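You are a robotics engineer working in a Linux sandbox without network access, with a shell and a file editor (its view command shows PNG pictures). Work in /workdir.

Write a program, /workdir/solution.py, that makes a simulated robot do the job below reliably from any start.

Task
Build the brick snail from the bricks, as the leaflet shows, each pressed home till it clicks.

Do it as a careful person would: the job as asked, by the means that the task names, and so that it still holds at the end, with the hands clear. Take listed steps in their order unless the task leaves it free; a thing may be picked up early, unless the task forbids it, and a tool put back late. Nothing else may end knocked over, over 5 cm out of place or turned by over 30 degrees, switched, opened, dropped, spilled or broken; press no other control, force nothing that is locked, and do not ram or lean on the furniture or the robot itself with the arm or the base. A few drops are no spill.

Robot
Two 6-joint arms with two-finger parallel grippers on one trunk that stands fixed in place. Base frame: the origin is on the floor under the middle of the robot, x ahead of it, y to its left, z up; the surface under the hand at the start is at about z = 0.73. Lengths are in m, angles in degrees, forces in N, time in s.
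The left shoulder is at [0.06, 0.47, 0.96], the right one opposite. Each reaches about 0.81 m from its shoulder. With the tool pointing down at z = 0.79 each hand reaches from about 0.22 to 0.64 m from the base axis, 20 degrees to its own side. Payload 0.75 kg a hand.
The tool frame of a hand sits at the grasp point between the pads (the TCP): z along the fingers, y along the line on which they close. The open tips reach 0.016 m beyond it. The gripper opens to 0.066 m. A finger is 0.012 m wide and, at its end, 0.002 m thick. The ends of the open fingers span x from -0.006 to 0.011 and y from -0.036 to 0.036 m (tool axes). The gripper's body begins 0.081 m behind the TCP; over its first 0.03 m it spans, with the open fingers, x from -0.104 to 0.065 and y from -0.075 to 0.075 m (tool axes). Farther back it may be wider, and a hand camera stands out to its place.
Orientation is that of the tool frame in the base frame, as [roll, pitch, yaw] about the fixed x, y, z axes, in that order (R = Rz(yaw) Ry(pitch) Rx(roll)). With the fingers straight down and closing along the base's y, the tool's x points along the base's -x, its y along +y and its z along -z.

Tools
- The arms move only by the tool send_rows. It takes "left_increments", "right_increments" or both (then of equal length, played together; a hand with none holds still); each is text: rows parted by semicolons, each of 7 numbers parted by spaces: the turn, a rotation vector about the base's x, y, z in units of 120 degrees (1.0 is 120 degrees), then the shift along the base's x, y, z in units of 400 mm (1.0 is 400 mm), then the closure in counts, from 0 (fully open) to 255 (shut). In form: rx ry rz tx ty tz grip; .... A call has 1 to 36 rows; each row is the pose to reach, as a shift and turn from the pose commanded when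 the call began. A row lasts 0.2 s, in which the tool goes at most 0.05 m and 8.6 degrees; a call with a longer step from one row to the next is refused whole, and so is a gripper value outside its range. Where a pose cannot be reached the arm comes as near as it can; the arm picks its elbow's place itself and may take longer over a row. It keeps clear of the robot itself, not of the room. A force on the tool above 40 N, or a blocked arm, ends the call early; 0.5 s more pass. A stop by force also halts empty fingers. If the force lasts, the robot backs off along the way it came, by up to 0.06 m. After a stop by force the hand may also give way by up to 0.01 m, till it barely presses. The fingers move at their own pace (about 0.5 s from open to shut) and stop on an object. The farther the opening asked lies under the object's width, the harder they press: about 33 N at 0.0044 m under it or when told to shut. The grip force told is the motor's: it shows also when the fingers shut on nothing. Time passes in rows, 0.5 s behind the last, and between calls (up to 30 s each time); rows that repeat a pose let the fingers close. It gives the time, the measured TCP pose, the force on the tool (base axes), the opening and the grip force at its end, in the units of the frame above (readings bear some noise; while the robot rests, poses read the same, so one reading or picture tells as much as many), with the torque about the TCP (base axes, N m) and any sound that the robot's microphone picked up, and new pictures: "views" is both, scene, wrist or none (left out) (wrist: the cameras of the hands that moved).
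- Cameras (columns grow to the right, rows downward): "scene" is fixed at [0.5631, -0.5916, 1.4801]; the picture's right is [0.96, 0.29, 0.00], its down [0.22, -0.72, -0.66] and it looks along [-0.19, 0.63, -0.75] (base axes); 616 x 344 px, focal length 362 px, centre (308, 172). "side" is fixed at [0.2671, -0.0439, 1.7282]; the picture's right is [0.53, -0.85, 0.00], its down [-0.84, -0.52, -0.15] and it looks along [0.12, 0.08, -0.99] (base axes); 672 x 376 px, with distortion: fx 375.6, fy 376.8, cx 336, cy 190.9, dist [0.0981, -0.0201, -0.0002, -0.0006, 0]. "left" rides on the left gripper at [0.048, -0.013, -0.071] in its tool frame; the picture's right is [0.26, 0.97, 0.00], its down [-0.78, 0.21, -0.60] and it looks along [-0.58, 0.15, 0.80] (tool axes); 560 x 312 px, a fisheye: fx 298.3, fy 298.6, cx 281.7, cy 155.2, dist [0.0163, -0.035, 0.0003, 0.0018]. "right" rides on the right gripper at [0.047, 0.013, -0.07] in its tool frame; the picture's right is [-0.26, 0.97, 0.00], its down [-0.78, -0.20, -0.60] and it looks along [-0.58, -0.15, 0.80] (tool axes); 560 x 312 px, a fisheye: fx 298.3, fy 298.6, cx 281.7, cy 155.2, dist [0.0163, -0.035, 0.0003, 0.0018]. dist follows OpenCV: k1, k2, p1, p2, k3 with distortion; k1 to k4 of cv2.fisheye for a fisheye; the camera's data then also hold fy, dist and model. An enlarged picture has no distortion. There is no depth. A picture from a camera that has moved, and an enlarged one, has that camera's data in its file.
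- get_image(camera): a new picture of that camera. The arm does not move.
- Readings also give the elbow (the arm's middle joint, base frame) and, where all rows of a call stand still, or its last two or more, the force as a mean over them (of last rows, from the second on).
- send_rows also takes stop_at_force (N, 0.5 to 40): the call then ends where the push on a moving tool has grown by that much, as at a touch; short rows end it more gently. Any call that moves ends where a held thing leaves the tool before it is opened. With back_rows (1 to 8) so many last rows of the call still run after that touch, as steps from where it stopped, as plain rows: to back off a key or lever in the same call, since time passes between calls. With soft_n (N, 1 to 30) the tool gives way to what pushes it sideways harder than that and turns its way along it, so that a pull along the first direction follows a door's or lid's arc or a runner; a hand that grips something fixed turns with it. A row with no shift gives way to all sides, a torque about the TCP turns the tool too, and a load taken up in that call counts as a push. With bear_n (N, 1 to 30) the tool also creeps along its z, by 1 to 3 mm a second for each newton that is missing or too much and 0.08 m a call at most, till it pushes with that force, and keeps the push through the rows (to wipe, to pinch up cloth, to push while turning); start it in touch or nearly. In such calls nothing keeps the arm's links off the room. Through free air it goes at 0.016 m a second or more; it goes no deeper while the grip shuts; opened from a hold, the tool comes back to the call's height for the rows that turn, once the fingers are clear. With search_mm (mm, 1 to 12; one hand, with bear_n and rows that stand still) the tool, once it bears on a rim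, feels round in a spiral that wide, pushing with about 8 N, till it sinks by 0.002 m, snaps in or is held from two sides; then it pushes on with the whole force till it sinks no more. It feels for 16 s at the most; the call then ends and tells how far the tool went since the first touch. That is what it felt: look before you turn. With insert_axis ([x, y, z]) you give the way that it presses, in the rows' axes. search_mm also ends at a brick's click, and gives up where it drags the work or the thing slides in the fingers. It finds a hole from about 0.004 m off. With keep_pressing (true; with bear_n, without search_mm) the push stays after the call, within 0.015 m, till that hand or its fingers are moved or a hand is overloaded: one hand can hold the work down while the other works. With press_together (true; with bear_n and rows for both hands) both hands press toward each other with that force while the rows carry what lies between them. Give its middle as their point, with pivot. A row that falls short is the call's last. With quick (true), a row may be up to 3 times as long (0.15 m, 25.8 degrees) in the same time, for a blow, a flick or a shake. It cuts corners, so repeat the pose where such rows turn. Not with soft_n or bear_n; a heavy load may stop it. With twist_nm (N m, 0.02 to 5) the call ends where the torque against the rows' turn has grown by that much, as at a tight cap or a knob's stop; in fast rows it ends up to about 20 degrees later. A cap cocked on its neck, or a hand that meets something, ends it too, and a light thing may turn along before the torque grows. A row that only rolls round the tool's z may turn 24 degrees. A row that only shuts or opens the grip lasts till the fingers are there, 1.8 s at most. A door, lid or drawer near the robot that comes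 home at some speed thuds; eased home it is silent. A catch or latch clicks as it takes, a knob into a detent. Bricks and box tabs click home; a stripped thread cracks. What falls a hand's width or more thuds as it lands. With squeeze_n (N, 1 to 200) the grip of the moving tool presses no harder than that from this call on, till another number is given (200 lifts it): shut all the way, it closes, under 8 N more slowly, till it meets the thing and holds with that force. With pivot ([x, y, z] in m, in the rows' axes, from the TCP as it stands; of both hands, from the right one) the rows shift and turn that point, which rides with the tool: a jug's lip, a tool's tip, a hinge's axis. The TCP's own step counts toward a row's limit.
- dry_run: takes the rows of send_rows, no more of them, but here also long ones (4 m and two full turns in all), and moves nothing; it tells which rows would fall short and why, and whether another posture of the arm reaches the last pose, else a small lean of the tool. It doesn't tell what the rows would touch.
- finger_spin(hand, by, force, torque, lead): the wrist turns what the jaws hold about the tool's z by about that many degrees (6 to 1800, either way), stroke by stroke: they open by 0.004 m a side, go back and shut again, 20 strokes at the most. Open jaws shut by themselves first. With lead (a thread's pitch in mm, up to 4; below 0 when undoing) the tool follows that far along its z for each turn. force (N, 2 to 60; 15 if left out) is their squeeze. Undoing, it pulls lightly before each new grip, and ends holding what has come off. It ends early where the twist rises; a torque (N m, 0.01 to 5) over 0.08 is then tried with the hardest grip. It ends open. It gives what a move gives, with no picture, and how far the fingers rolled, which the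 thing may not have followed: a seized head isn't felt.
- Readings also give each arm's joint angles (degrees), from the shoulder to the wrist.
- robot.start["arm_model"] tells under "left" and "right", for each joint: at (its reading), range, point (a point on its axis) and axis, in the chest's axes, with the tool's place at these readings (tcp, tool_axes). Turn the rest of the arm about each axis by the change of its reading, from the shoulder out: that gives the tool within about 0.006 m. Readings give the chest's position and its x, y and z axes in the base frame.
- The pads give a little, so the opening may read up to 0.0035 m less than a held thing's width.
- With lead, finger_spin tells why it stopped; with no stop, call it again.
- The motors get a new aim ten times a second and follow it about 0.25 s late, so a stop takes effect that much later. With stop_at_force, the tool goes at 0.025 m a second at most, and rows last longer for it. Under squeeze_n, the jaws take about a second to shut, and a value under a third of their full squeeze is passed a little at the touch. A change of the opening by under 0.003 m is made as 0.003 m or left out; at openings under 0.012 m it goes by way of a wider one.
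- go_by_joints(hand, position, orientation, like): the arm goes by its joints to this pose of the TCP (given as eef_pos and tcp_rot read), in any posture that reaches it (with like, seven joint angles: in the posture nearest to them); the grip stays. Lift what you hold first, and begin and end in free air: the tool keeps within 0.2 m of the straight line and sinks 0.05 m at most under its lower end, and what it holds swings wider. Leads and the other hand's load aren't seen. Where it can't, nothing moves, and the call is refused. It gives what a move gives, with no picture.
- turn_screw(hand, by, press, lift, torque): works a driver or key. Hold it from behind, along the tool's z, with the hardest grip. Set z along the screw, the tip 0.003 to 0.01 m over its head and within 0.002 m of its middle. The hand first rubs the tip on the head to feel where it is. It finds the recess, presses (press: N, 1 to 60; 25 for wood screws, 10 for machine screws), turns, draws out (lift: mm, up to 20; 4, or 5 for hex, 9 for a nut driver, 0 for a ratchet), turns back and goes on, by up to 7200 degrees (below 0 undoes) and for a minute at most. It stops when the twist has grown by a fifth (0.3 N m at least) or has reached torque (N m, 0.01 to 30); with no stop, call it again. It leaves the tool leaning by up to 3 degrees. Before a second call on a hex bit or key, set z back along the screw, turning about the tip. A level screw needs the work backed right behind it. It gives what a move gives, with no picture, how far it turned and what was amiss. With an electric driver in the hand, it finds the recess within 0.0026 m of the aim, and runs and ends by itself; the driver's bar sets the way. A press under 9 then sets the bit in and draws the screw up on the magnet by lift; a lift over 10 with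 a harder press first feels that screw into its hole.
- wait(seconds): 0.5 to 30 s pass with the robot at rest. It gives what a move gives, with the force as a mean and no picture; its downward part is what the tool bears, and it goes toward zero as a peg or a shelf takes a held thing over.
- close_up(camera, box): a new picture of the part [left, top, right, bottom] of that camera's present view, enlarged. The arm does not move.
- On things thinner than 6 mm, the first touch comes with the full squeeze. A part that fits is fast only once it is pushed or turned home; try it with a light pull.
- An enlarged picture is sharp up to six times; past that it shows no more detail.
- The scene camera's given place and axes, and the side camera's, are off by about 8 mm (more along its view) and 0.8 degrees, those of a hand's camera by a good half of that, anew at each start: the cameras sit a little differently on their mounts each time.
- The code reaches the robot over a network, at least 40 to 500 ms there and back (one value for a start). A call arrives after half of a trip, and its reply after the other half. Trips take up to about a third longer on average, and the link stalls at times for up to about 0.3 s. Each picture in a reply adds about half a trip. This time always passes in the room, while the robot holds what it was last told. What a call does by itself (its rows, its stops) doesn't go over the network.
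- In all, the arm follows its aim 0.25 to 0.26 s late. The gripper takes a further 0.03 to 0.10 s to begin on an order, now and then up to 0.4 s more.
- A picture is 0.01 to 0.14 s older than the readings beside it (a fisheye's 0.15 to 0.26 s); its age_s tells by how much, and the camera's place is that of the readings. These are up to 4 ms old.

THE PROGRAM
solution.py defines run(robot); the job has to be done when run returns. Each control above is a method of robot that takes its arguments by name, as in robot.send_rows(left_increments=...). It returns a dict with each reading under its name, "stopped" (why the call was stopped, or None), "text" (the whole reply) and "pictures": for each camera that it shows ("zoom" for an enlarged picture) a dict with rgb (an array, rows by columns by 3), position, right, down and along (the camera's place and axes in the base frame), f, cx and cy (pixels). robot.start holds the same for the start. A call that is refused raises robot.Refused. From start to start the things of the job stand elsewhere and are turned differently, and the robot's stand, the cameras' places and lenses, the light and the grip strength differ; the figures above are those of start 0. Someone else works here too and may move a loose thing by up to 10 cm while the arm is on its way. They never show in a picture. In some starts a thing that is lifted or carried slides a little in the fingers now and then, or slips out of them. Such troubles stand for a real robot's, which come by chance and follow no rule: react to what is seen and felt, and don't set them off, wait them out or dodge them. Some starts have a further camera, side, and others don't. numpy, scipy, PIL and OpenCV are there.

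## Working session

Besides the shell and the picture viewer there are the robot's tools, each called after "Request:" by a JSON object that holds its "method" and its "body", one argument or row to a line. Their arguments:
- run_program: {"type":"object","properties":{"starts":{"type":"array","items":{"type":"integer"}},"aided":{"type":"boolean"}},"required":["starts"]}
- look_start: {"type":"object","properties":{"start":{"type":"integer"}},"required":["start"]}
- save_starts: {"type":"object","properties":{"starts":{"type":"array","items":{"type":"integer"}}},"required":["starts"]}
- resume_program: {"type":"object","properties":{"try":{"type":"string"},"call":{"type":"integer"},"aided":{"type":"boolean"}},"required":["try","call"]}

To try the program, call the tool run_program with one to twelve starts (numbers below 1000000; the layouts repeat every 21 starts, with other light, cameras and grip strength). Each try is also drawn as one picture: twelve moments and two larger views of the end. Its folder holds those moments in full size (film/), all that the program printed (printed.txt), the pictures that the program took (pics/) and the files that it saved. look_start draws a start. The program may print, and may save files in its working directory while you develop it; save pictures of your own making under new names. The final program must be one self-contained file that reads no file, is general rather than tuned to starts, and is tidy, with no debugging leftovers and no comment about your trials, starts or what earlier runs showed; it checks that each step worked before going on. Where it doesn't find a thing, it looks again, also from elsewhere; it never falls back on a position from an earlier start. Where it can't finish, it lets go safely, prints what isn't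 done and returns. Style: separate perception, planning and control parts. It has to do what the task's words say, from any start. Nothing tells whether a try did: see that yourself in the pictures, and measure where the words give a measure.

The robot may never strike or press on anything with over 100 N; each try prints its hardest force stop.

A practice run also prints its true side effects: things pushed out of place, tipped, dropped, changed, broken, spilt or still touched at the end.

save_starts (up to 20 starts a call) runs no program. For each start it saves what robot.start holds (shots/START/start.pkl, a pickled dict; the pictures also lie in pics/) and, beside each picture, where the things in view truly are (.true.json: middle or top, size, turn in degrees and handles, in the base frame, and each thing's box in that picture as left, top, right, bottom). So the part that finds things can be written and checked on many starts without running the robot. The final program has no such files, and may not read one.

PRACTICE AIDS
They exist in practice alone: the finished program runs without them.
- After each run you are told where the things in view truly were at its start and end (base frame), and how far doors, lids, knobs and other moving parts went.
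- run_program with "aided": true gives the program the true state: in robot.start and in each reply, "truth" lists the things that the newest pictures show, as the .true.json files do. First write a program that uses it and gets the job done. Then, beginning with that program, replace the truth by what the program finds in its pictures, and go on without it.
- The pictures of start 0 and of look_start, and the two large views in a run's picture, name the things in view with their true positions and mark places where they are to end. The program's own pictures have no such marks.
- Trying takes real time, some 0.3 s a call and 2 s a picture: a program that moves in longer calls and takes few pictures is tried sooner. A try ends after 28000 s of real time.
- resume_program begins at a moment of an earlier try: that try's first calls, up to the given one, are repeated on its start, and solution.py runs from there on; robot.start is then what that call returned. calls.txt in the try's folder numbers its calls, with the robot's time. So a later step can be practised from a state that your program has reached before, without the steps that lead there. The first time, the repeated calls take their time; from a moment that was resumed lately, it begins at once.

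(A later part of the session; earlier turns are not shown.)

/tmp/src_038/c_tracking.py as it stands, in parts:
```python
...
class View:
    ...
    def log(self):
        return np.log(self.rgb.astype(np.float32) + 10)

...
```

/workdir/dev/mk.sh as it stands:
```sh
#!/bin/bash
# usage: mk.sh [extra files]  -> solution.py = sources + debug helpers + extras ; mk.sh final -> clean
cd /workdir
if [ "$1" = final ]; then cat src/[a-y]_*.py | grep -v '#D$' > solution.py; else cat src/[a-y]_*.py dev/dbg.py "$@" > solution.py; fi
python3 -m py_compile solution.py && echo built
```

```bash
cd /workdir && cat src/c_tracking.py src/d_hand_eye.py src/f_kinematics.py
```

```text
# ======================================================================================
# Perception: fitting a known shape to the edges in a picture.
# ======================================================================================

GOOD_FIT, FAIR_FIT = 0.56, 0.48

Fit = namedtuple("Fit", "pose score stud_score count information")


class View:
    """An undistorted picture. `frame` is the camera's pose, as well as it is known.

    In glare a stud's rim need not be lighter than its ground; `glare` is how much such an edge counts.
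    """

    def __init__(self, picture, glare=0.0):
        self.glare = glare
        self.rgb = np.ascontiguousarray(picture["rgb"][..., :3], np.uint8)
        self.focal = float(picture["f"])
        self.centre = np.array([picture["cx"], picture["cy"]]) - 0.5
        axes = np.array([picture["right"], picture["down"], picture["along"]], float).T
        self.frame = pose(Rotation.from_matrix(axes).as_matrix(), picture["position"])
        self.size = np.array(self.rgb.shape[1::-1])
        self.blocked = np.zeros(self.rgb.shape[:2], np.uint8)

    @cached_property
    def log(self):
        return np.log(self.rgb.astype(np.float32) + 10)

    @cached_property
    def slopes(self):
        """The picture's gradients, as shares of the brightness round about."""
        level = cv2.GaussianBlur(self.rgb.astype(np.float32), (0, 0), 4) + 10
        return [slope / level for slope in gradients(self.rgb.astype(np.float32), 0.8)]

    def rays(self):
        """The matrix that turns a pixel (u, v, 1) into its direction in the base frame."""
        return self.frame[:3, :3] @ np.c_[np.eye(3, 2), np.r_[-self.centre, self.focal]]

    def project(self, points):
        """Pixels of points that are given in the camera's frame."""
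        return points[..., :2] / np.maximum(points[..., 2:], 1e-4) * self.focal + self.centre

    def pixels(self, points):
        return self.project(apply(inverse(self.frame), points))

    def ground(self, pixels, height):
        """Where the rays through these pixels meet the level plane at this height."""
        flat = (np.asarray(pixels, float) - self.centre) / self.focal
        rays = np.concatenate([flat, np.ones_like(flat[..., :1])], -1) @ self.frame[:3, :3].T
        return self.frame[:3, 3] + rays * (height - self.frame[2, 3]) / np.minimum(rays[..., 2:], -1e-3)

    def shows(self, pixels, border=3):
        inside = ((pixels > border) & (pixels < self.size - 1 - border)).all(-1)
        index = np.clip(np.rint(pixels), 0, self.size - 1).astype(int)
        return inside & (self.blocked[index[..., 1], index[..., 0]] == 0)

    def block(self, corners, grow=0):
        """Marks the outline of a convex body, given in the camera's frame, as out of sight."""
        outline = cv2.convexHull(np.clip(self.project(corners), -2e4, 2e4).astype(np.int32))
        cv2.fillConvexPoly(self.blocked, outline, 1)
        if grow:
            cv2.polylines(self.blocked, [outline], True, 1, 2 * grow)


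def gradients(image, blur):
    soft = cv2.GaussianBlur(image, (0, 0), blur)
    return [cv2.Sobel(soft, cv2.CV_32F, *order, scale=0.125) for order in ((1, 0), (0, 1))]


def lookup(image, pixels):
    pixels = pixels.astype(np.float32)
    return cv2.remap(image, pixels[..., 0], pixels[..., 1], cv2.INTER_LINEAR, borderMode=cv2.BORDER_REPLICATE)


Edges = namedtuple("Edges", "point along polarity")


def edges_in_sight(view, bodies, frame, screens=()):
    """Edge points of a rigid group of (shape, pose) at `frame` in the camera's frame.

    `screens` are further (shape, pose in the camera's frame) that may hide them.
    """
    placed = [(shape, frame @ place) for shape, place in bodies]
    found = []
    for k, ((shape, place), (_, seen)) in enumerate(zip(bodies, placed)):
        keep = np.flatnonzero(shape.facing(inverse(seen)[:3, 3]))
        points = apply(seen, shape.point[keep])
        free = view.shows(view.project(points)) & (points[:, 2] > 0.01)
        keep, points = keep[free], points[free]
        others = [(other, -0.3 * MM) for other in placed[:k] + placed[k + 1:]] + [(s, 1.5 * MM) for s in screens]
        for (other, at), margin in others:
            back = inverse(at)
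            free = ~other.hides(back[:3, 3], apply(back, points), margin)
            keep, points = keep[free], points[free]
        lit = shape.face_a[keep] @ (view.frame @ seen)[2, :3] > 0.7
        found.append((apply(place, shape.point[keep]), shape.along[keep] @ place[:3, :3].T, shape.polarity[keep] * lit))
    return Edges(*map(np.concatenate, zip(*found)))


def edge_normals(view, points, along):
    """Pixels of edge points and the unit normals there; on a rim they point outward."""
    pixels = view.project(points)
    tangent = unit(view.project(points + 1e-4 * along) - pixels)
    return pixels, np.c_[-tangent[:, 1], tangent[:, 0]]


def edge_candidates(view, pixels, normals, polarity, reach, count=4):
    """The strongest edges along each normal: their offsets in pixels and their weights."""
    steps = np.arange(-int(reach) - 2, int(reach) + 3)
    spots = pixels[:, None] + steps[None, :, None] * normals[:, None]
    gx, gy = (lookup(slope, spots) for slope in view.slopes)
    nx, ny = normals[:, 0, None, None], normals[:, 1, None, None]
    across, sideways = gx * nx + gy * ny, gy * nx - gx * ny
    size = np.sqrt((across ** 2).mean(2))
    strength = np.where(polarity[:, None] != 0, np.maximum(across.mean(2) * polarity[:, None], view.glare * size), size)
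    clean = strength - 1.2 * np.sqrt((sideways ** 2).mean(2))
    before, at, after = strength[:, :-2], strength[:, 1:-1], strength[:, 2:]
    peak = np.where((at > before) & (at >= after), np.maximum(clean[:, 1:-1] - 0.004, 0), 0)
    offset = steps[1:-1] + 0.5 * (before - after) / np.minimum(before + after - 2 * at, -1e-6)
    best = np.argsort(-peak, axis=1)[:, :count]
    peak = np.take_along_axis(peak, best, 1)
    return np.where(peak > 0, np.take_along_axis(offset, best, 1), 0), peak / (peak + 0.03)


def edge_support(gaps, weights, width):
    """For each edge point, from 0 to 1: how clearly the picture has an edge there."""
    return (np.sqrt(weights) * np.exp(-0.5 * (gaps / (1.5 * width)) ** 2)).max(1)


def spread(frame, across=30 * MM, upward=30 * MM, tilt=15 * DEG, yaw=30 * DEG):
    """Information matrix of a guess at `frame`, from how far it may be off in its own axes."""
    axes = np.kron(np.eye(2), frame[:3, :3])
    return axes @ np.diag(np.array([across, across, upward, tilt, tilt, yaw]) ** -2.0) @ axes.T


def refine(view, bodies, frame, slack=2 * MM, prior=None, screens=()):
    """Moves a rigid group, in the camera's frame, until its edges lie on those in the picture."""
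    anchor, stiffness = prior or (frame, spread(frame))
    information = np.zeros((6, 6))
    edges = edges_in_sight(view, bodies, frame, screens)
    if len(edges.point) < 12:
        return Fit(frame, 0.0, 0.0, 0, information)
    scale = view.focal / np.median(apply(frame, edges.point)[:, 2])
    finest = max(0.7, 0.12 * MM * scale)
    for width in np.geomspace(max(slack * scale / 2, finest), finest, 4):
        pixels, normals = edge_normals(view, apply(frame, edges.point), edges.along @ frame[:3, :3].T)
        offsets, weights = edge_candidates(view, pixels, normals, edges.polarity, 2.5 * width + 1)
        for _ in range(4):
            points = apply(frame, edges.point)
            gaps = offsets - ((view.project(points) - pixels) * normals).sum(1)[:, None]
            belief = weights * np.exp(-0.5 * (gaps / width) ** 2)
            share = belief / (belief.sum(1, keepdims=True) + 0.15)
            depth = points[:, 2:]
            pull = np.c_[normals, -(normals * points[:, :2]).sum(1, keepdims=True) / depth] * view.focal / depth
            jacobian = np.c_[pull, np.cross(points - frame[:3, 3], pull)] / (2 * width)
            information = jacobian.T @ (jacobian * share.sum(1, keepdims=True))
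            push = jacobian.T @ (share * gaps).sum(1) / (2 * width) + stiffness @ difference(anchor, frame)
            frame = nudged(frame, np.linalg.solve(information + stiffness, push))
    support = edge_support(gaps, weights, finest)
    holes = edges.polarity > 0
    return Fit(frame, support.mean(), support[holes].mean() if holes.any() else 0.0, len(support), information)


def evidence(view, bodies, frame, screens=()):
    """How much the picture speaks for a group at exactly this pose in the camera's frame."""
    edges = edges_in_sight(view, bodies, frame, screens)
    if len(edges.point) < 12:
        return 0.0
    points = apply(frame, edges.point)
    width = max(0.8, 0.15 * MM * view.focal / np.median(points[:, 2]))
    pixels, normals = edge_normals(view, points, edges.along @ frame[:3, :3].T)
    return (edge_support(*edge_candidates(view, pixels, normals, edges.polarity, 3 * width), width) - 0.38).sum()


def count_studs(view, bodies, frame, guess, screens=()):
    """A plate fits nearly as well some studs further on. Returns the one of these poses that fits best."""
    def merit(other):
        return evidence(view, bodies, other, screens) - apart(view.frame @ other, guess) / (4 * MM)

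    while True:
        steps = itertools.product((-PITCH, 0, PITCH), repeat=2)
        best = max((frame @ shift(*step) for step in steps), key=merit)
        if np.allclose(best, frame):
            return frame
        frame = best


class Search:
    """Slides shapes over a top view of the picture round one spot, to find where their edges fit."""

    BINS = 16

    def __init__(self, view, spot, radius, extent, grain):
        self.view, self.spot, self.grain = view, np.array(spot, float), grain
        self.steps = int(radius / grain) + 1
        self.middle = self.steps + int(extent / grain) + 2
        ticks = np.arange(-2 * self.middle, 2 * self.middle + 2) * grain / 2 - grain / 4
        grid = np.stack([*np.meshgrid(ticks, ticks), np.zeros((len(ticks),) * 2)], -1)
        pixels = view.pixels(grid + self.spot)
        top = cv2.resize(lookup(view.log, pixels), None, fx=0.5, fy=0.5, interpolation=cv2.INTER_AREA)
        self.maps = self._responses(top, view.shows(pixels[::2, ::2]))

    def _responses(self, top, valid):
        """For each direction: how much like a rim (signed) and like any edge each pixel is."""
        gx, gy = gradients(top, 0.6)
        maps = np.empty((2, self.BINS, *valid.shape), np.float32)
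        for k in range(self.BINS // 2):
            cos, sin = np.float32([np.cos(2 * np.pi * k / self.BINS), np.sin(2 * np.pi * k / self.BINS)])
            across = gx * cos + gy * sin
            penalty = 0.7 * np.sqrt(((gy * cos - gx * sin) ** 2).mean(2)) + 0.004
            rise, size = across.mean(2), np.sqrt((across ** 2).mean(2))
            for slot, raw in (((1, k), rise), ((1, k + self.BINS // 2), -rise), ((0, k), size)):
                raw = np.maximum(np.maximum(raw, self.view.glare * size) - penalty, 0)
                maps[slot] = cv2.GaussianBlur(np.where(valid, raw / (raw + 0.05), np.float32(0.15)), (0, 0), 0.7)
            maps[0, k + self.BINS // 2] = maps[0, k]
        return maps

    def best(self, bodies, frame, screens=(), most=260):
        """The best level shift of a group that is guessed at `frame` (base frame): score and pose."""
        view = self.view
        seen = inverse(view.frame) @ frame
        edges = edges_in_sight(view, bodies, seen, screens)
        if len(edges.point) < 12:
            return 0.0, frame
        pick = np.random.default_rng(0).permutation(len(edges.point))[:most]
        points, along, polarity = (field[pick] for field in edges)
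        start, ahead = (view.ground(view.project(apply(seen, p)), self.spot[2]) for p in (points, points + 1e-4 * along))
        angle = np.arctan2(*(ahead - start)[:, 1::-1].T) - np.pi / 2 + np.pi * (polarity < 0)
        bins = np.rint(angle / (2 * np.pi) * self.BINS).astype(int) % self.BINS
        cells = np.rint((start - self.spot)[:, :2] / self.grain).astype(int) + self.middle - self.steps
        width = 2 * self.steps + 1
        total = np.zeros((width, width), np.float32)
        for (u, v), k, signed in zip(np.clip(cells, 0, 2 * (self.middle - self.steps)), bins, polarity != 0):
            total += self.maps[int(signed), k, v:v + width, u:u + width]
        v, u = np.unravel_index(total.argmax(), total.shape)
        return total[v, u] / len(bins), shift((u - self.steps) * self.grain, (v - self.steps) * self.grain) @ frame


# ======================================================================================
# Perception: the hand in its own camera.
# ======================================================================================

FINGER_TIP = 16 * MM
FINGER_WEDGE = MM * np.array([(5.2, 0, 16), (-5.2, 0, 16), (-24.8, 5.3, -40), (-24.8, 26.1, -40), (16.2, 26.1, -40)])
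FINGER_KNUCKLE = MM * np.array([(13.9 + 11.6 * np.cos(a), y, -52.2 + 11.6 * np.sin(a))
                                for a in np.arange(12) * np.pi / 6 for y in (4.4, 23.6)])
FINGER_ROOT = MM * box_corners((-25, 3, -58), (10, 27, -40))


def on_fingers(points, opening):
    """Points of one finger, placed on both, in the tool's frame."""
    return [(points + (0, opening / 2, 0)) * (1, side, 1) for side in (1, -1)]


def block_fingers(view, mount, opening):
    for part in (FINGER_WEDGE, FINGER_KNUCKLE, FINGER_ROOT):
        for corners in on_fingers(part, opening):
            view.block(apply(inverse(mount), corners), grow=3)


def finger_outline(view, mount, opening):
    """Points on the outline of the finger ends (camera frame) and the outward normals in the picture."""
    points, normals = [], []
    for corners in on_fingers(FINGER_WEDGE, opening):
        corners = apply(inverse(mount), corners)
        pixels = view.project(corners)
        ring = ConvexHull(pixels).vertices
        for i, j in zip(ring, np.roll(ring, -1)):
            if min(i, j) < 2:
                i, j = sorted((i, j))
                normal = unit(pixels[j] - pixels[i])[::-1] * (1, -1)
                normal *= np.sign(normal @ (pixels[i] - pixels.mean(0)))
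                for share in np.linspace(0.1, 0.9, 10) if j < 2 else np.linspace(0.02, 0.4, 20):
                    points.append(corners[i] + share * (corners[j] - corners[i]))
                    normals.append(normal)
    return np.array(points), np.array(normals)


def fit_mount(views, mount, opening):
    """The camera's true place on the hand, from the outline of the dark fingers, and how well the worse one fits.

    Of views from several places the brightest pixels are taken, so that dark things behind drop out.
    """
    view = views[0]
    grey = np.max([other.rgb.mean(2) for other in views], axis=0).astype(np.float32)
    grey /= np.median(grey[:len(grey) // 2])
    for step, blur in ((2.5 * MM, 3.5), (0.6 * MM, 1.5), (0.15 * MM, 0.8)):
        points, normals = finger_outline(view, mount, opening)
        offsets = np.array(list(itertools.product(range(-9, 10), repeat=3))) * step
        pixels = view.project(points - offsets[:, None])
        gx, gy = (lookup(slope, pixels) for slope in gradients(grey, blur))
        rise = gx * normals[:, 0] + gy * normals[:, 1] - np.abs(gy * normals[:, 0] - gx * normals[:, 1])
        scores = rise / (np.abs(rise) + 0.1 / blur)
        best = scores.mean(1).argmax()
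        mount = mount @ shift(*offsets[best])
    return mount, min(half.mean() for half in np.array_split(scores[best], 2))


def between_the_pads(seen, kind):
    """The pose in the tool's frame that a part takes when the pads shut on it."""
    if kind is PLATE:
        return seen
    if kind is ROUND:
        across = unit(np.array([0, 1, 0]) - seen[1, 2] * seen[:3, 2])
    else:
        across = max((sign * axis for axis in seen[:3, :3].T for sign in (1, -1)), key=lambda axis: axis[1])
    middle = apply(seen, UP * (kind.height + STUD_HEIGHT) / 2)
    return shift(middle[0], 0, middle[2]) @ pose(turn(np.cross(across, (0, 1, 0)))) @ shift(*-middle) @ seen


def fit_held(view, kind, mount, held, expected):
    """Fits a brick in the fingers. If it has slid, other places along the pads are tried."""
    def attempt(guess):
        start = inverse(mount) @ guess
        prior = start, spread(start, 3 * MM, 3 * MM, 3 * DEG, 3 * DEG)
        return refine(view, kind.alone, refine(view, kind.alone, start, 2.5 * MM, prior).pose, 0.7 * MM, prior)

    best = attempt(held)
    if best.score < max(expected, 0.5):
        slides = itertools.product((-6, -3, 0, 3, 6), (-3, 0, 3, 6), (-20, -10, 0, 10, 20))
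        others = [attempt(pose(turn((0, tilt * DEG, 0)), (x * MM, 0, z * MM)) @ held) for x, z, tilt in slides]
        better = [fit for fit in others if fit.score > best.score + 0.04]
        best = max([best] + better, key=lambda fit: (fit.score - 0.3) * fit.count)
    return best


def offset_from(target, brick, kind):
    """How far the worst stud of a brick is off to the side of its target, and how high the brick stands."""
    relative = inverse(target) @ brick
    return np.linalg.norm((apply(relative, kind.sockets) - kind.sockets)[:, :2], axis=1).max(), relative[2, 3]


def hangs_on(view, model, brick, target, screens):
    """Whether the plate has come up with a brick that was lifted off `target`; poses in the camera's frame."""
    tilts = [(0, 0, 0), (4, 0, 0), (-4, 0, 0), (0, 4, 0), (0, -4, 0)]
    guesses = [brick @ pose(turn(np.array(tilt) * DEG), -3 * MM * UP) @ inverse(target) for tilt in tilts]
    fit = max((refine(view, model, guess, 3 * MM, screens=screens) for guess in guesses), key=lambda fit: fit.score)
    log('    hang? %.2f' % fit.score, fmt(difference(inverse(fit.pose) @ brick, target))) #D
    return fit.score > 0.5 and norm(difference(brick, fit.pose @ target)[:3]) < 6 * MM


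def misfit(view, model, plate, place):
    """How far a built brick stands above its place, with the plate at this pose in the camera's frame."""
    screens = [(kind, plate @ at) for kind, at in model if at is not place.pose]
    fits = []
    for rise in np.arange(0, 4.6, 1.5) * MM:
        guess = plate @ raised(place.pose, rise)
        prior = guess, spread(guess, 0.4 * MM, 2 * MM, 1.5 * DEG, 0.5 * DEG)
        fits.append(refine(view, place.kind.alone, guess, 0.8 * MM, prior, screens))
    fit = max(fits, key=lambda fit: fit.score)
    log('    misfit', place, '%.2f n%d' % (fit.score, fit.count), fmt(difference(inverse(plate) @ fit.pose, place.pose))) #D
    return apply(inverse(plate @ place.pose) @ fit.pose, place.kind.sockets)[:, 2].max() if fit.score > 0.44 else np.inf


# ======================================================================================
# Planning: the arm's kinematics.
# ======================================================================================

class Chain:
    """One arm: waist, shoulder, elbow and a wrist of three axes that meet in a point.

    `bias` is what has to be added to the joints' readings to give their true angles, as far as known.
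    """

    def __init__(self, model, chest):
        used = [k for k, axis in enumerate(model["axis"]) if norm(axis) > 0.5]
        self.used, self.bias = used, np.zeros(6)
        self.limits = np.array(model["range"])[used] * DEG
        points = apply(chest, np.array(model["point"])[used])
        self.shoulder = points[1]
        self.hand = np.sign(model["axis"][0][2])
        self.upper = norm(points[2] - points[1])
        self.fore = norm(points[4] - points[2])
        self.tool = norm(apply(chest, model["tcp"]) - points[4])
        upper = points[2] - points[1]
        self.crook = np.arctan2(norm(upper[:2]), upper[2]) - model["at"][1] * DEG

    def links(self, q):
        """The elbow's place, the wrist's place and the tool's pose."""
        plane = turn(UP * self.hand * q[0])
        elbow = self.shoulder + self.upper * plane @ (np.sin(q[1] + self.crook), 0, np.cos(q[1] + self.crook))
        fore = plane @ turn((0, q[1] + q[2], 0))
        wrist = elbow + self.fore * fore[:, 2]
        axes = fore @ turn(UP * self.hand * q[3]) @ turn((0, q[4], 0)) @ turn(UP * self.hand * q[5])
        return elbow, wrist, pose(axes, wrist + self.tool * axes[:, 2])

    def forward(self, q):
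        return self.links(q)[2]

    def stretch(self, frame):
        """How far the wrist is from the shoulder when the tool is at `frame`."""
        return norm(frame[:3, 3] - self.tool * frame[:3, 2] - self.shoulder)

    def solve(self, frame, near=None):
        """The joint angles for a tool pose, elbow up. Out of reach, the arm is stretched toward it.

        The last joint is not sent the long way round from `near` for a pose just past its end.
        """
        reach = frame[:3, 3] - self.tool * frame[:3, 2] - self.shoulder
        span = norm(reach)
        bearing = np.arctan2(reach[1], reach[0])
        inner, bend = np.arccos(np.clip([
            (self.upper ** 2 + span ** 2 - self.fore ** 2) / (2 * self.upper * span),
            (span ** 2 - self.upper ** 2 - self.fore ** 2) / (2 * self.upper * self.fore)], -1, 1))
        lean = np.arctan2(norm(reach[:2]), reach[2]) - inner
        rest = (turn(UP * bearing) @ turn((0, lean + bend, 0))).T @ frame[:3, :3]
        q = np.array([self.hand * bearing, lean - self.crook, bend + self.crook,
                      self.hand * np.arctan2(rest[1, 2], rest[0, 2]), np.arccos(np.clip(rest[2, 2], -1, 1)),
                      self.hand * np.arctan2(rest[2, 1], -rest[2, 0])])
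        if near is not None and abs(wrap(q[5] - near[5])) < 25 * DEG:
            q[5] = near[5] + wrap(q[5] - near[5])
        return q

    def steps(self, start, end):
        """Joint angles from `start` to `end`, kept inside their limits, each no more than a row from the last."""
        end = np.clip(end, self.limits[:, 0] + DEG, self.limits[:, 1] - DEG)
        step = difference(self.forward(end), self.forward(start))
        if norm(step[:3]) < 0.048 and norm(step[3:]) < 8.3 * DEG and np.abs(end - start).max() < 20 * DEG:
            return [end]
        middle = (start + end) / 2
        return self.steps(start, middle) + self.steps(middle, end)

    def jacobian(self, q):
        here = self.forward(q)
        return np.array([difference(self.forward(q + 1e-4 * step), here) / 1e-4 for step in np.eye(6)]).T
```

```bash
cd /workdir && cat > dev/e_noside.py <<'EOF'

_run=run
def run(robot):
    robot.start["pictures"].pop("side",None)
    log('cameras',list(robot.start["pictures"]))
    _run(robot)
EOF
dev/mk.sh dev/e_noside.py
```

```text
built
```

Request:
{"method": "run_program", "body": {
  "starts": [211,212,215,217,219,222,223,229]
}}

```text
start 211: the program ran to its end; ended at 1241 s after 668 calls; force stops 0; side effects: none; picture: runs/039_start211/film.png
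truly, at the start (base frame, m): green base plate middle [0.568, -0.123, 0.735], turned 92.0 degrees; yellow two-by-two sloped brick middle [0.662, -0.291, 0.742], turned 77.0 degrees; yellow two-by-four brick middle [0.668, -0.082, 0.742], turned -105.0 degrees; yellow two-by-four brick middle [0.43, -0.187, 0.742], turned 171.0 degrees; red two-by-three brick middle [0.489, 0.082, 0.742], turned -102.0 degrees; white two-by-three brick middle [0.362, -0.398, 0.742], turned -130.0 degrees; yellow two-by-two brick middle [0.405, 0.152, 0.742], turned -26.0 degrees; white two-by-two brick middle [0.466, -0.08, 0.742], turned 76.0 degrees; blue two-by-four brick middle [0.504, -0.38, 0.742], turned -96.0 degrees; red two-by-two sloped brick middle [0.593, -0.261, 0.742], turned 100.0 degrees; white two-by-two brick middle [0.66, -0.364, 0.742], turned 121.0 degrees; red two-by-two sloped brick middle [0.676, 0.225, 0.742], turned -43.0 degrees; yellow two-by-three brick middle [0.394, -0.093, 0.742], turned 119.0 degrees; black round brick middle [0.526, 0.19, 0.742], turned 80.0 degrees; black round brick middle [0.466, 0.019, 0.742], turned -179.0 degrees; sticker middle [0.531, 0.325, 0.805], turned -90.0 degrees
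truly, at the end (base frame, m): green base plate middle [0.506, -0.259, 0.735], turned 76.0 degrees; yellow two-by-two sloped brick middle [0.521, -0.197, 0.748], turned 76.0 degrees; yellow two-by-four brick middle [0.51, -0.243, 0.748], turned -104.0 degrees; yellow two-by-four brick middle [0.495, -0.306, 0.748], turned -104.0 degrees; red two-by-three brick middle [0.516, -0.22, 0.767], turned -104.0 degrees; white two-by-three brick middle [0.504, -0.267, 0.767], turned -104.0 degrees; yellow two-by-two brick middle [0.491, -0.321, 0.767], turned -14.0 degrees; white two-by-two brick middle [0.518, -0.212, 0.787], turned 76.0 degrees; blue two-by-four brick middle [0.506, -0.259, 0.787], turned -104.0 degrees; red two-by-two sloped brick middle [0.518, -0.212, 0.806], turned 76.0 degrees; white two-by-two brick middle [0.51, -0.243, 0.806], turned 166.0 degrees; red two-by-two sloped brick middle [0.502, -0.275, 0.806], turned -104.0 degrees; yellow two-by-three brick middle [0.489, -0.329, 0.786], turned 76.0 degrees; black round brick middle [0.493, -0.347, 0.806], turned -10.0 degrees; black round brick middle [0.477, -0.343, 0.806], turned 83.0 degrees; gift box right front ear middle [0.377, 0.52, 0.731], turned to -0.0 degrees (shut 90.0, open 0.0)
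truly, parts that move: gift box right front ear turns from 90 (shut) to 0 (open) degrees: -0 at the start, -0 to -0 on the way, -0 at the end; gift box front wall turns from 90 (shut) to 0 (open) degrees: 0 at the start, 0 to 0 on the way, 0 at the end
The snail is built; every brick clicked and was seen in its place.

start 212: the program ran to its end; ended at 1080 s after 538 calls; force stops 0; side effects: none; picture: runs/039_start212/film.png
truly, at the start (base frame, m): green base plate middle [0.506, -0.18, 0.735], turned -179.0 degrees; yellow two-by-two sloped brick middle [0.336, -0.029, 0.742], turned 118.0 degrees; yellow two-by-four brick middle [0.489, 0.13, 0.742], turned 43.0 degrees; yellow two-by-four brick middle [0.357, -0.214, 0.742], turned 174.0 degrees; red two-by-three brick middle [0.456, -0.067, 0.742], turned -32.0 degrees; white two-by-three brick middle [0.363, -0.354, 0.742], turned 89.0 degrees; yellow two-by-two brick middle [0.327, 0.205, 0.742], turned 167.0 degrees; white two-by-two brick middle [0.625, 0.14, 0.742], turned -104.0 degrees; blue two-by-four brick middle [0.491, -0.399, 0.742], turned -163.0 degrees; red two-by-two sloped brick middle [0.577, -0.295, 0.742], turned 103.0 degrees; white two-by-two brick middle [0.446, -0.335, 0.742], turned 65.0 degrees; red two-by-two sloped brick middle [0.417, 0.032, 0.742], turned 161.0 degrees; yellow two-by-three brick middle [0.329, 0.055, 0.742], turned 88.0 degrees; black round brick middle [0.49, 0.216, 0.742], turned 34.0 degrees; black round brick middle [0.542, -0.096, 0.742], turned -21.0 degrees; brick snail leaflet middle [0.754, -0.163, 0.863], turned -93.0 degrees
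truly, at the end (base frame, m): green base plate middle [0.458, -0.205, 0.735], turned -177.0 degrees; yellow two-by-two sloped brick middle [0.522, -0.202, 0.748], turned 3.0 degrees; yellow two-by-four brick middle [0.474, -0.204, 0.748], turned -177.0 degrees; yellow two-by-four brick middle [0.41, -0.208, 0.748], turned -177.0 degrees; red two-by-three brick middle [0.498, -0.203, 0.767], turned 3.0 degrees; white two-by-three brick middle [0.45, -0.206, 0.767], turned 3.0 degrees; yellow two-by-two brick middle [0.394, -0.208, 0.767], turned 93.0 degrees; white two-by-two brick middle [0.474, -0.204, 0.806], turned -177.0 degrees; blue two-by-four brick middle [0.458, -0.205, 0.787], turned -177.0 degrees; red two-by-two sloped brick middle [0.506, -0.203, 0.806], turned 3.0 degrees; white two-by-two brick middle [0.506, -0.203, 0.787], turned 93.0 degrees; red two-by-two sloped brick middle [0.442, -0.206, 0.806], turned -177.0 degrees; yellow two-by-three brick middle [0.386, -0.209, 0.786], turned 3.0 degrees; black round brick middle [0.371, -0.218, 0.806], turned 23.0 degrees; black round brick middle [0.37, -0.202, 0.806], turned 36.0 degrees; gift box right front ear middle [0.327, 0.52, 0.731], turned to -0.0 degrees (shut 90.0, open 0.0)
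truly, parts that move: gift box front wall turns from 90 (shut) to 0 (open) degrees: 0 at the start, 0 to 0 on the way, 0 at the end; gift box right front ear turns from 90 (shut) to 0 (open) degrees: -0 at the start, -0 to -0 on the way, -0 at the end
The snail is built; every brick clicked and was seen in its place.

start 215: the program ran to its end; ended at 1161 s after 683 calls; force stops 0; side effects: none; picture: runs/039_start215/film.png
truly, at the start (base frame, m): green base plate middle [0.447, -0.08, 0.735], turned 90.0 degrees; yellow two-by-two sloped brick middle [0.416, -0.264, 0.742], turned 160.0 degrees; yellow two-by-four brick middle [0.393, 0.084, 0.742], turned 41.0 degrees; yellow two-by-four brick middle [0.539, -0.129, 0.742], turned -70.0 degrees; red two-by-three brick middle [0.479, 0.137, 0.742], turned 156.0 degrees; white two-by-three brick middle [0.331, -0.015, 0.742], turned 13.0 degrees; yellow two-by-two brick middle [0.295, 0.163, 0.742], turned -163.0 degrees; white two-by-two brick middle [0.579, 0.122, 0.742], turned -103.0 degrees; blue two-by-four brick middle [0.326, -0.181, 0.742], turned 58.0 degrees; red two-by-two sloped brick middle [0.502, -0.23, 0.742], turned -106.0 degrees; white two-by-two brick middle [0.322, -0.262, 0.742], turned 163.0 degrees; red two-by-two sloped brick middle [0.425, 0.204, 0.742], turned -75.0 degrees; yellow two-by-three brick middle [0.351, 0.267, 0.742], turned 55.0 degrees; black round brick middle [0.272, 0.078, 0.742], turned 85.0 degrees; black round brick middle [0.475, 0.045, 0.742], turned -95.0 degrees; sticker middle [0.431, 0.375, 0.805], turned -90.0 degrees
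truly, at the end (base frame, m): green base plate middle [0.403, -0.118, 0.735], turned 104.0 degrees; yellow two-by-two sloped brick middle [0.388, -0.056, 0.748], turned 104.0 degrees; yellow two-by-four brick middle [0.399, -0.103, 0.748], turned 104.0 degrees; yellow two-by-four brick middle [0.414, -0.165, 0.748], turned -76.0 degrees; red two-by-three brick middle [0.393, -0.08, 0.767], turned 104.0 degrees; white two-by-three brick middle [0.405, -0.126, 0.767], turned 104.0 degrees; yellow two-by-two brick middle [0.418, -0.181, 0.767], turned -77.0 degrees; white two-by-two brick middle [0.399, -0.103, 0.806], turned -76.0 degrees; blue two-by-four brick middle [0.403, -0.118, 0.786], turned 104.0 degrees; red two-by-two sloped brick middle [0.391, -0.072, 0.806], turned 104.0 degrees; white two-by-two brick middle [0.391, -0.072, 0.787], turned -166.0 degrees; red two-by-two sloped brick middle [0.406, -0.134, 0.806], turned -76.0 degrees; yellow two-by-three brick middle [0.42, -0.189, 0.787], turned 103.0 degrees; black round brick middle [0.415, -0.206, 0.806], turned 58.0 degrees; black round brick middle [0.431, -0.202, 0.806], turned 178.0 degrees; sticker middle [0.431, 0.375, 0.805], turned -90.0 degrees
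truly, parts that move: gift box front wall turns from 90 (shut) to 0 (open) degrees: 0 at the start, 0 to 0 on the way, 0 at the end
The snail is built; every brick clicked and was seen in its place.

start 217: the program ran to its end; ended at 1019 s after 354 calls; force stops 0; side effects: none; picture: runs/039_start217/film.png
truly, at the start (base frame, m): green base plate middle [0.46, 0.011, 0.735], turned -174.0 degrees; yellow two-by-two sloped brick middle [0.319, -0.123, 0.742], turned -53.0 degrees; yellow two-by-four brick middle [0.521, 0.167, 0.742], turned 74.0 degrees; yellow two-by-four brick middle [0.606, -0.231, 0.742], turned 164.0 degrees; red two-by-three brick middle [0.32, 0.434, 0.742], turned 143.0 degrees; white two-by-three brick middle [0.616, -0.111, 0.742], turned -106.0 degrees; yellow two-by-two brick middle [0.619, 0.196, 0.742], turned 118.0 degrees; white two-by-two brick middle [0.533, 0.343, 0.742], turned 133.0 degrees; blue two-by-four brick middle [0.494, -0.122, 0.742], turned -67.0 degrees; red two-by-two sloped brick middle [0.314, 0.052, 0.742], turned -151.0 degrees; white two-by-two brick middle [0.418, -0.125, 0.742], turned 149.0 degrees; red two-by-two sloped brick middle [0.516, 0.407, 0.742], turned -41.0 degrees; yellow two-by-three brick middle [0.316, 0.155, 0.742], turned -27.0 degrees; black round brick middle [0.737, 0.402, 0.742], turned 57.0 degrees; black round brick middle [0.585, 0.303, 0.742], turned 52.0 degrees; sticker middle [0.481, 0.525, 0.805], turned -90.0 degrees
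truly, at the end (base frame, m): green base plate middle [0.439, 0.093, 0.735], turned -146.0 degrees; yellow two-by-two sloped brick middle [0.329, 0.032, 0.746], turned 168.0 degrees; yellow two-by-four brick middle [0.4, 0.066, 0.748], turned -146.0 degrees; yellow two-by-four brick middle [0.453, 0.102, 0.748], turned 34.0 degrees; red two-by-three brick middle [0.32, 0.434, 0.742], turned 143.0 degrees; white two-by-three brick middle [0.616, -0.111, 0.742], turned -106.0 degrees; yellow two-by-two brick middle [0.619, 0.196, 0.742], turned 118.0 degrees; white two-by-two brick middle [0.533, 0.343, 0.742], turned 133.0 degrees; blue two-by-four brick middle [0.494, -0.122, 0.742], turned -67.0 degrees; red two-by-two sloped brick middle [0.311, 0.053, 0.742], turned -152.0 degrees; white two-by-two brick middle [0.418, -0.125, 0.742], turned 149.0 degrees; red two-by-two sloped brick middle [0.516, 0.407, 0.742], turned -41.0 degrees; yellow two-by-three brick middle [0.321, 0.267, 0.742], turned -41.0 degrees; black round brick middle [0.737, 0.402, 0.742], turned 57.0 degrees; black round brick middle [0.585, 0.303, 0.742], turned 52.0 degrees; sticker middle [0.481, 0.525, 0.805], turned -90.0 degrees
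truly, parts that move: gift box right front ear turns from 90 (shut) to 0 (open) degrees: -0 at the start, -0 to -0 on the way, -0 at the end
Setback with the yellow 2x2 slope: the left arm was stopped: stopped in row 13 (left hand): the held thing left the tool; the commanded pose is now the measured one.
Setback with the yellow 2x2 slope: the yellow 2x2 slope does not lie as it was seen.
Setback with the yellow 2x2 slope: the yellow 2x2 slope cannot be taken where it lies.
Setback with the yellow 2x2 slope: the yellow 2x2 slope cannot be taken where it lies.
Setback with the yellow 2x2 slope: the yellow 2x2 slope cannot be taken where it lies.
Setback with the yellow 2x2 slope: the yellow 2x2 slope cannot be taken where it lies.
Setback with the yellow 2x2 slope: the yellow 2x2 slope cannot be taken where it lies.
Setback with the yellow 2x2 slope: the yellow 2x2 slope cannot be taken where it lies.
Stopped: the yellow 2x2 slope could not be set.
Not done: the yellow 2x2 slope of layer 1 is not set.
Not done: the red 2x3 brick of layer 2 is not set.
Not done: the white 2x3 brick of layer 2 is not set.
Not done: the yellow 2x2 brick of layer 2 is not set.
Not done: the blue 2x4 brick of layer 3 is not set.
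Not done: the white 2x2 brick of layer 3 is not set.
Not done: the red 2x2 slope of layer 4 is not set.
Not done: the white 2x2 brick of layer 4 is not set.
Not done: the red 2x2 slope of layer 4 is not set.
Not done: the yellow 2x3 brick of layer 3 is not set.
Not done: the black round of layer 4 is not set.
Not done: the black round of layer 4 is not set.

start 219: the program ran to its end; ended at 2332 s after 304 calls; force stops 0; side effects: none; picture: runs/039_start219/film.png
truly, at the start (base frame, m): green base plate middle [0.491, 0.038, 0.735], turned 164.0 degrees; yellow two-by-two sloped brick middle [0.328, 0.11, 0.742], turned -66.0 degrees; yellow two-by-four brick middle [0.406, 0.21, 0.742], turned -171.0 degrees; yellow two-by-four brick middle [0.56, -0.16, 0.742], turned -83.0 degrees; red two-by-three brick middle [0.446, -0.164, 0.742], turned 129.0 degrees; white two-by-three brick middle [0.329, -0.237, 0.742], turned 76.0 degrees; yellow two-by-two brick middle [0.39, 0.348, 0.742], turned 86.0 degrees; white two-by-two brick middle [0.316, 0.285, 0.742], turned 132.0 degrees; blue two-by-four brick middle [0.446, -0.332, 0.742], turned 7.0 degrees; red two-by-two sloped brick middle [0.373, -0.096, 0.742], turned -90.0 degrees; white two-by-two brick middle [0.569, -0.277, 0.742], turned -33.0 degrees; red two-by-two sloped brick middle [0.578, 0.162, 0.742], turned -3.0 degrees; yellow two-by-three brick middle [0.332, 0.205, 0.742], turned -179.0 degrees; black round brick middle [0.625, 0.3, 0.742], turned 143.0 degrees; black round brick middle [0.324, 0.043, 0.742], turned -162.0 degrees; sticker middle [0.481, 0.425, 0.805], turned -90.0 degrees
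truly, at the end (base frame, m): green base plate middle [0.491, 0.038, 0.735], turned 164.0 degrees; yellow two-by-two sloped brick middle [0.328, 0.11, 0.742], turned -66.0 degrees; yellow two-by-four brick middle [0.406, 0.21, 0.742], turned -171.0 degrees; yellow two-by-four brick middle [0.56, -0.16, 0.742], turned -83.0 degrees; red two-by-three brick middle [0.446, -0.164, 0.742], turned 129.0 degrees; white two-by-three brick middle [0.329, -0.237, 0.742], turned 76.0 degrees; yellow two-by-two brick middle [0.39, 0.348, 0.742], turned 86.0 degrees; white two-by-two brick middle [0.316, 0.285, 0.742], turned 132.0 degrees; blue two-by-four brick middle [0.446, -0.332, 0.742], turned 7.0 degrees; red two-by-two sloped brick middle [0.373, -0.096, 0.742], turned -90.0 degrees; white two-by-two brick middle [0.569, -0.277, 0.742], turned -33.0 degrees; red two-by-two sloped brick middle [0.578, 0.162, 0.742], turned -3.0 degrees; yellow two-by-three brick middle [0.332, 0.205, 0.742], turned -179.0 degrees; black round brick middle [0.625, 0.3, 0.742], turned 143.0 degrees; black round brick middle [0.324, 0.043, 0.742], turned -162.0 degrees; sticker middle [0.481, 0.425, 0.805], turned -90.0 degrees
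truly, parts that move: gift box front wall turns from 90 (shut) to 0 (open) degrees: 0 at the start, 0 to 0 on the way, 0 at the end
Setback with the yellow 2x4 brick: the plate is not to be seen.
Setback with the yellow 2x4 brick: the plate is not to be seen.
Setback with the yellow 2x4 brick: the plate is not to be seen.
Setback with the yellow 2x4 brick: the plate is not to be seen.
Setback with the yellow 2x4 brick: the plate is not to be seen.
Setback with the yellow 2x4 brick: the plate is not to be seen.
Setback with the yellow 2x4 brick: the plate is not to be seen.
Setback with the yellow 2x4 brick: the plate is not to be seen.
Stopped: the yellow 2x4 brick could not be set.
Not done: the yellow 2x4 brick of layer 1 is not set.
Not done: the yellow 2x4 brick of layer 1 is not set.
Not done: the yellow 2x2 slope of layer 1 is not set.
Not done: the red 2x3 brick of layer 2 is not set.
Not done: the white 2x3 brick of layer 2 is not set.
Not done: the yellow 2x2 brick of layer 2 is not set.
Not done: the blue 2x4 brick of layer 3 is not set.
Not done: the white 2x2 brick of layer 3 is not set.
Not done: the red 2x2 slope of layer 4 is not set.
Not done: the white 2x2 brick of layer 4 is not set.
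Not done: the red 2x2 slope of layer 4 is not set.
Not done: the yellow 2x3 brick of layer 3 is not set.
Not done: the black round of layer 4 is not set.
Not done: the black round of layer 4 is not set.

start 222: the program ran to its end; ended at 1472 s after 838 calls; force stops 0; side effects: none; picture: runs/039_start222/film.png
truly, at the start (base frame, m): green base plate middle [0.401, 0.105, 0.735], turned -69.0 degrees; yellow two-by-two sloped brick middle [0.336, -0.122, 0.742], turned 124.0 degrees; yellow two-by-four brick middle [0.363, 0.335, 0.742], turned 91.0 degrees; yellow two-by-four brick middle [0.324, -0.196, 0.742], turned -109.0 degrees; red two-by-three brick middle [0.265, 0.286, 0.742], turned -26.0 degrees; white two-by-three brick middle [0.647, -0.235, 0.742], turned -60.0 degrees; yellow two-by-two brick middle [0.281, 0.355, 0.742], turned -135.0 degrees; white two-by-two brick middle [0.543, 0.056, 0.742], turned 102.0 degrees; blue two-by-four brick middle [0.513, -0.14, 0.742], turned 126.0 degrees; red two-by-two sloped brick middle [0.531, -0.238, 0.742], turned -58.0 degrees; white two-by-two brick middle [0.27, -0.273, 0.742], turned -70.0 degrees; red two-by-two sloped brick middle [0.276, 0.119, 0.742], turned -75.0 degrees; yellow two-by-three brick middle [0.511, 0.27, 0.742], turned 22.0 degrees; black round brick middle [0.575, 0.186, 0.742], turned 137.0 degrees; black round brick middle [0.426, 0.322, 0.742], turned 4.0 degrees; sticker middle [0.431, 0.475, 0.805], turned -90.0 degrees
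truly, at the end (base frame, m): green base plate middle [0.377, 0.131, 0.735], turned -69.0 degrees; yellow two-by-two sloped brick middle [0.4, 0.071, 0.748], turned -69.0 degrees; yellow two-by-four brick middle [0.359, 0.175, 0.748], turned 111.0 degrees; yellow two-by-four brick middle [0.383, 0.116, 0.748], turned -69.0 degrees; red two-by-three brick middle [0.391, 0.093, 0.767], turned -69.0 degrees; white two-by-three brick middle [0.374, 0.138, 0.767], turned -69.0 degrees; yellow two-by-two brick middle [0.354, 0.19, 0.767], turned -159.0 degrees; white two-by-two brick middle [0.394, 0.086, 0.786], turned 111.0 degrees; blue two-by-four brick middle [0.377, 0.131, 0.786], turned 111.0 degrees; red two-by-two sloped brick middle [0.371, 0.146, 0.806], turned 111.0 degrees; white two-by-two brick middle [0.383, 0.116, 0.806], turned -69.0 degrees; red two-by-two sloped brick middle [0.394, 0.086, 0.806], turned -69.0 degrees; yellow two-by-three brick middle [0.351, 0.198, 0.786], turned -69.0 degrees; black round brick middle [0.337, 0.21, 0.806], turned -173.0 degrees; black round brick middle [0.352, 0.216, 0.806], turned 36.0 degrees; sticker middle [0.431, 0.475, 0.805], turned -90.0 degrees
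truly, parts that move: gift box right front ear turns from 90 (shut) to 0 (open) degrees: -0 at the start, -0 to -0 on the way, -0 at the end
Setback with the black round: a brick of the model has come loose.
The snail is built; every brick clicked and was seen in its place.

start 223: the program ran to its end; ended at 1232 s after 619 calls; force stops 0; side effects: none; picture: runs/039_start223/film.png
truly, at the start (base frame, m): green base plate middle [0.399, -0.145, 0.735], turned -93.0 degrees; yellow two-by-two sloped brick middle [0.264, -0.388, 0.742], turned -143.0 degrees; yellow two-by-four brick middle [0.274, -0.081, 0.742], turned 0.0 degrees; yellow two-by-four brick middle [0.539, -0.142, 0.742], turned 9.0 degrees; red two-by-three brick middle [0.56, 0.038, 0.742], turned 8.0 degrees; white two-by-three brick middle [0.281, -0.311, 0.742], turned 68.0 degrees; yellow two-by-two brick middle [0.403, 0.11, 0.742], turned 152.0 degrees; white two-by-two brick middle [0.291, 0.021, 0.742], turned -76.0 degrees; blue two-by-four brick middle [0.468, -0.311, 0.742], turned 155.0 degrees; red two-by-two sloped brick middle [0.307, -0.21, 0.742], turned -134.0 degrees; white two-by-two brick middle [0.324, -0.434, 0.742], turned -74.0 degrees; red two-by-two sloped brick middle [0.38, 0.247, 0.742], turned -12.0 degrees; yellow two-by-three brick middle [0.432, 0.005, 0.742], turned 28.0 degrees; black round brick middle [0.55, 0.13, 0.742], turned 123.0 degrees; black round brick middle [0.307, 0.11, 0.742], turned 18.0 degrees; sticker middle [0.431, 0.325, 0.805], turned -90.0 degrees
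truly, at the end (base frame, m): green base plate middle [0.389, -0.176, 0.735], turned -91.0 degrees; yellow two-by-two sloped brick middle [0.388, -0.24, 0.748], turned -91.0 degrees; yellow two-by-four brick middle [0.39, -0.128, 0.748], turned 89.0 degrees; yellow two-by-four brick middle [0.389, -0.192, 0.748], turned 89.0 degrees; red two-by-three brick middle [0.389, -0.216, 0.767], turned -91.0 degrees; white two-by-three brick middle [0.389, -0.168, 0.767], turned 89.0 degrees; yellow two-by-two brick middle [0.39, -0.112, 0.767], turned 179.0 degrees; white two-by-two brick middle [0.389, -0.192, 0.806], turned -91.0 degrees; blue two-by-four brick middle [0.389, -0.176, 0.786], turned -91.0 degrees; red two-by-two sloped brick middle [0.389, -0.224, 0.806], turned -91.0 degrees; white two-by-two brick middle [0.389, -0.224, 0.787], turned -1.0 degrees; red two-by-two sloped brick middle [0.389, -0.16, 0.806], turned 89.0 degrees; yellow two-by-three brick middle [0.39, -0.104, 0.787], turned 89.0 degrees; black round brick middle [0.383, -0.088, 0.806], turned 50.0 degrees; black round brick middle [0.399, -0.088, 0.806], turned -45.0 degrees; sticker middle [0.431, 0.325, 0.805], turned -90.0 degrees
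truly, parts that move: gift box front wall turns from 90 (shut) to 0 (open) degrees: 0 at the start, 0 to 0 on the way, 0 at the end
Setback with the white 2x2 brick: the white 2x2 brick is not where it was seen.
Setback with the black round: a brick of the model has come loose.
The snail is built; every brick clicked and was seen in its place.

start 229: the program ran to its end; ended at 1239 s after 593 calls; force stops 0; side effects: none; picture: runs/039_start229/film.png
truly, at the start (base frame, m): green base plate middle [0.453, -0.129, 0.735], turned 177.0 degrees; yellow two-by-two sloped brick middle [0.478, -0.247, 0.742], turned -83.0 degrees; yellow two-by-four brick middle [0.396, 0.109, 0.742], turned -21.0 degrees; yellow two-by-four brick middle [0.502, 0.016, 0.742], turned 111.0 degrees; red two-by-three brick middle [0.24, -0.101, 0.742], turned -118.0 degrees; white two-by-three brick middle [0.32, -0.38, 0.742], turned -172.0 degrees; yellow two-by-two brick middle [0.313, -0.018, 0.742], turned -68.0 degrees; white two-by-two brick middle [0.477, 0.206, 0.742], turned -155.0 degrees; blue two-by-four brick middle [0.372, -0.276, 0.742], turned -5.0 degrees; red two-by-two sloped brick middle [0.261, -0.193, 0.742], turned -170.0 degrees; white two-by-two brick middle [0.241, -0.284, 0.742], turned 62.0 degrees; red two-by-two sloped brick middle [0.239, 0.088, 0.742], turned 63.0 degrees; yellow two-by-three brick middle [0.314, 0.069, 0.742], turned -158.0 degrees; black round brick middle [0.212, 0.218, 0.742], turned -129.0 degrees; black round brick middle [0.268, 0.232, 0.742], turned -178.0 degrees; sticker middle [0.381, 0.375, 0.805], turned -90.0 degrees
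truly, at the end (base frame, m): green base plate middle [0.44, -0.143, 0.735], turned 177.0 degrees; yellow two-by-two sloped brick middle [0.504, -0.146, 0.748], turned -3.0 degrees; yellow two-by-four brick middle [0.456, -0.144, 0.748], turned 177.0 degrees; yellow two-by-four brick middle [0.392, -0.141, 0.748], turned -3.0 degrees; red two-by-three brick middle [0.48, -0.145, 0.767], turned 177.0 degrees; white two-by-three brick middle [0.432, -0.143, 0.767], turned 177.0 degrees; yellow two-by-two brick middle [0.376, -0.14, 0.767], turned -93.0 degrees; white two-by-two brick middle [0.456, -0.144, 0.806], turned 177.0 degrees; blue two-by-four brick middle [0.44, -0.143, 0.787], turned -3.0 degrees; red two-by-two sloped brick middle [0.488, -0.145, 0.806], turned -3.0 degrees; white two-by-two brick middle [0.488, -0.145, 0.786], turned 177.0 degrees; red two-by-two sloped brick middle [0.424, -0.142, 0.806], turned 177.0 degrees; yellow two-by-three brick middle [0.368, -0.14, 0.787], turned -3.0 degrees; black round brick middle [0.352, -0.131, 0.806], turned -57.0 degrees; black round brick middle [0.351, -0.147, 0.806], turned -151.0 degrees; sticker middle [0.381, 0.375, 0.805], turned -90.0 degrees
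truly, parts that move: gift box front wall turns from 90 (shut) to 0 (open) degrees: 0 at the start, 0 to 0 on the way, 0 at the end
Setback with the red 2x2 slope: the red 2x2 slope is not where it was seen.
The snail is built; every brick clicked and was seen in its place.
```

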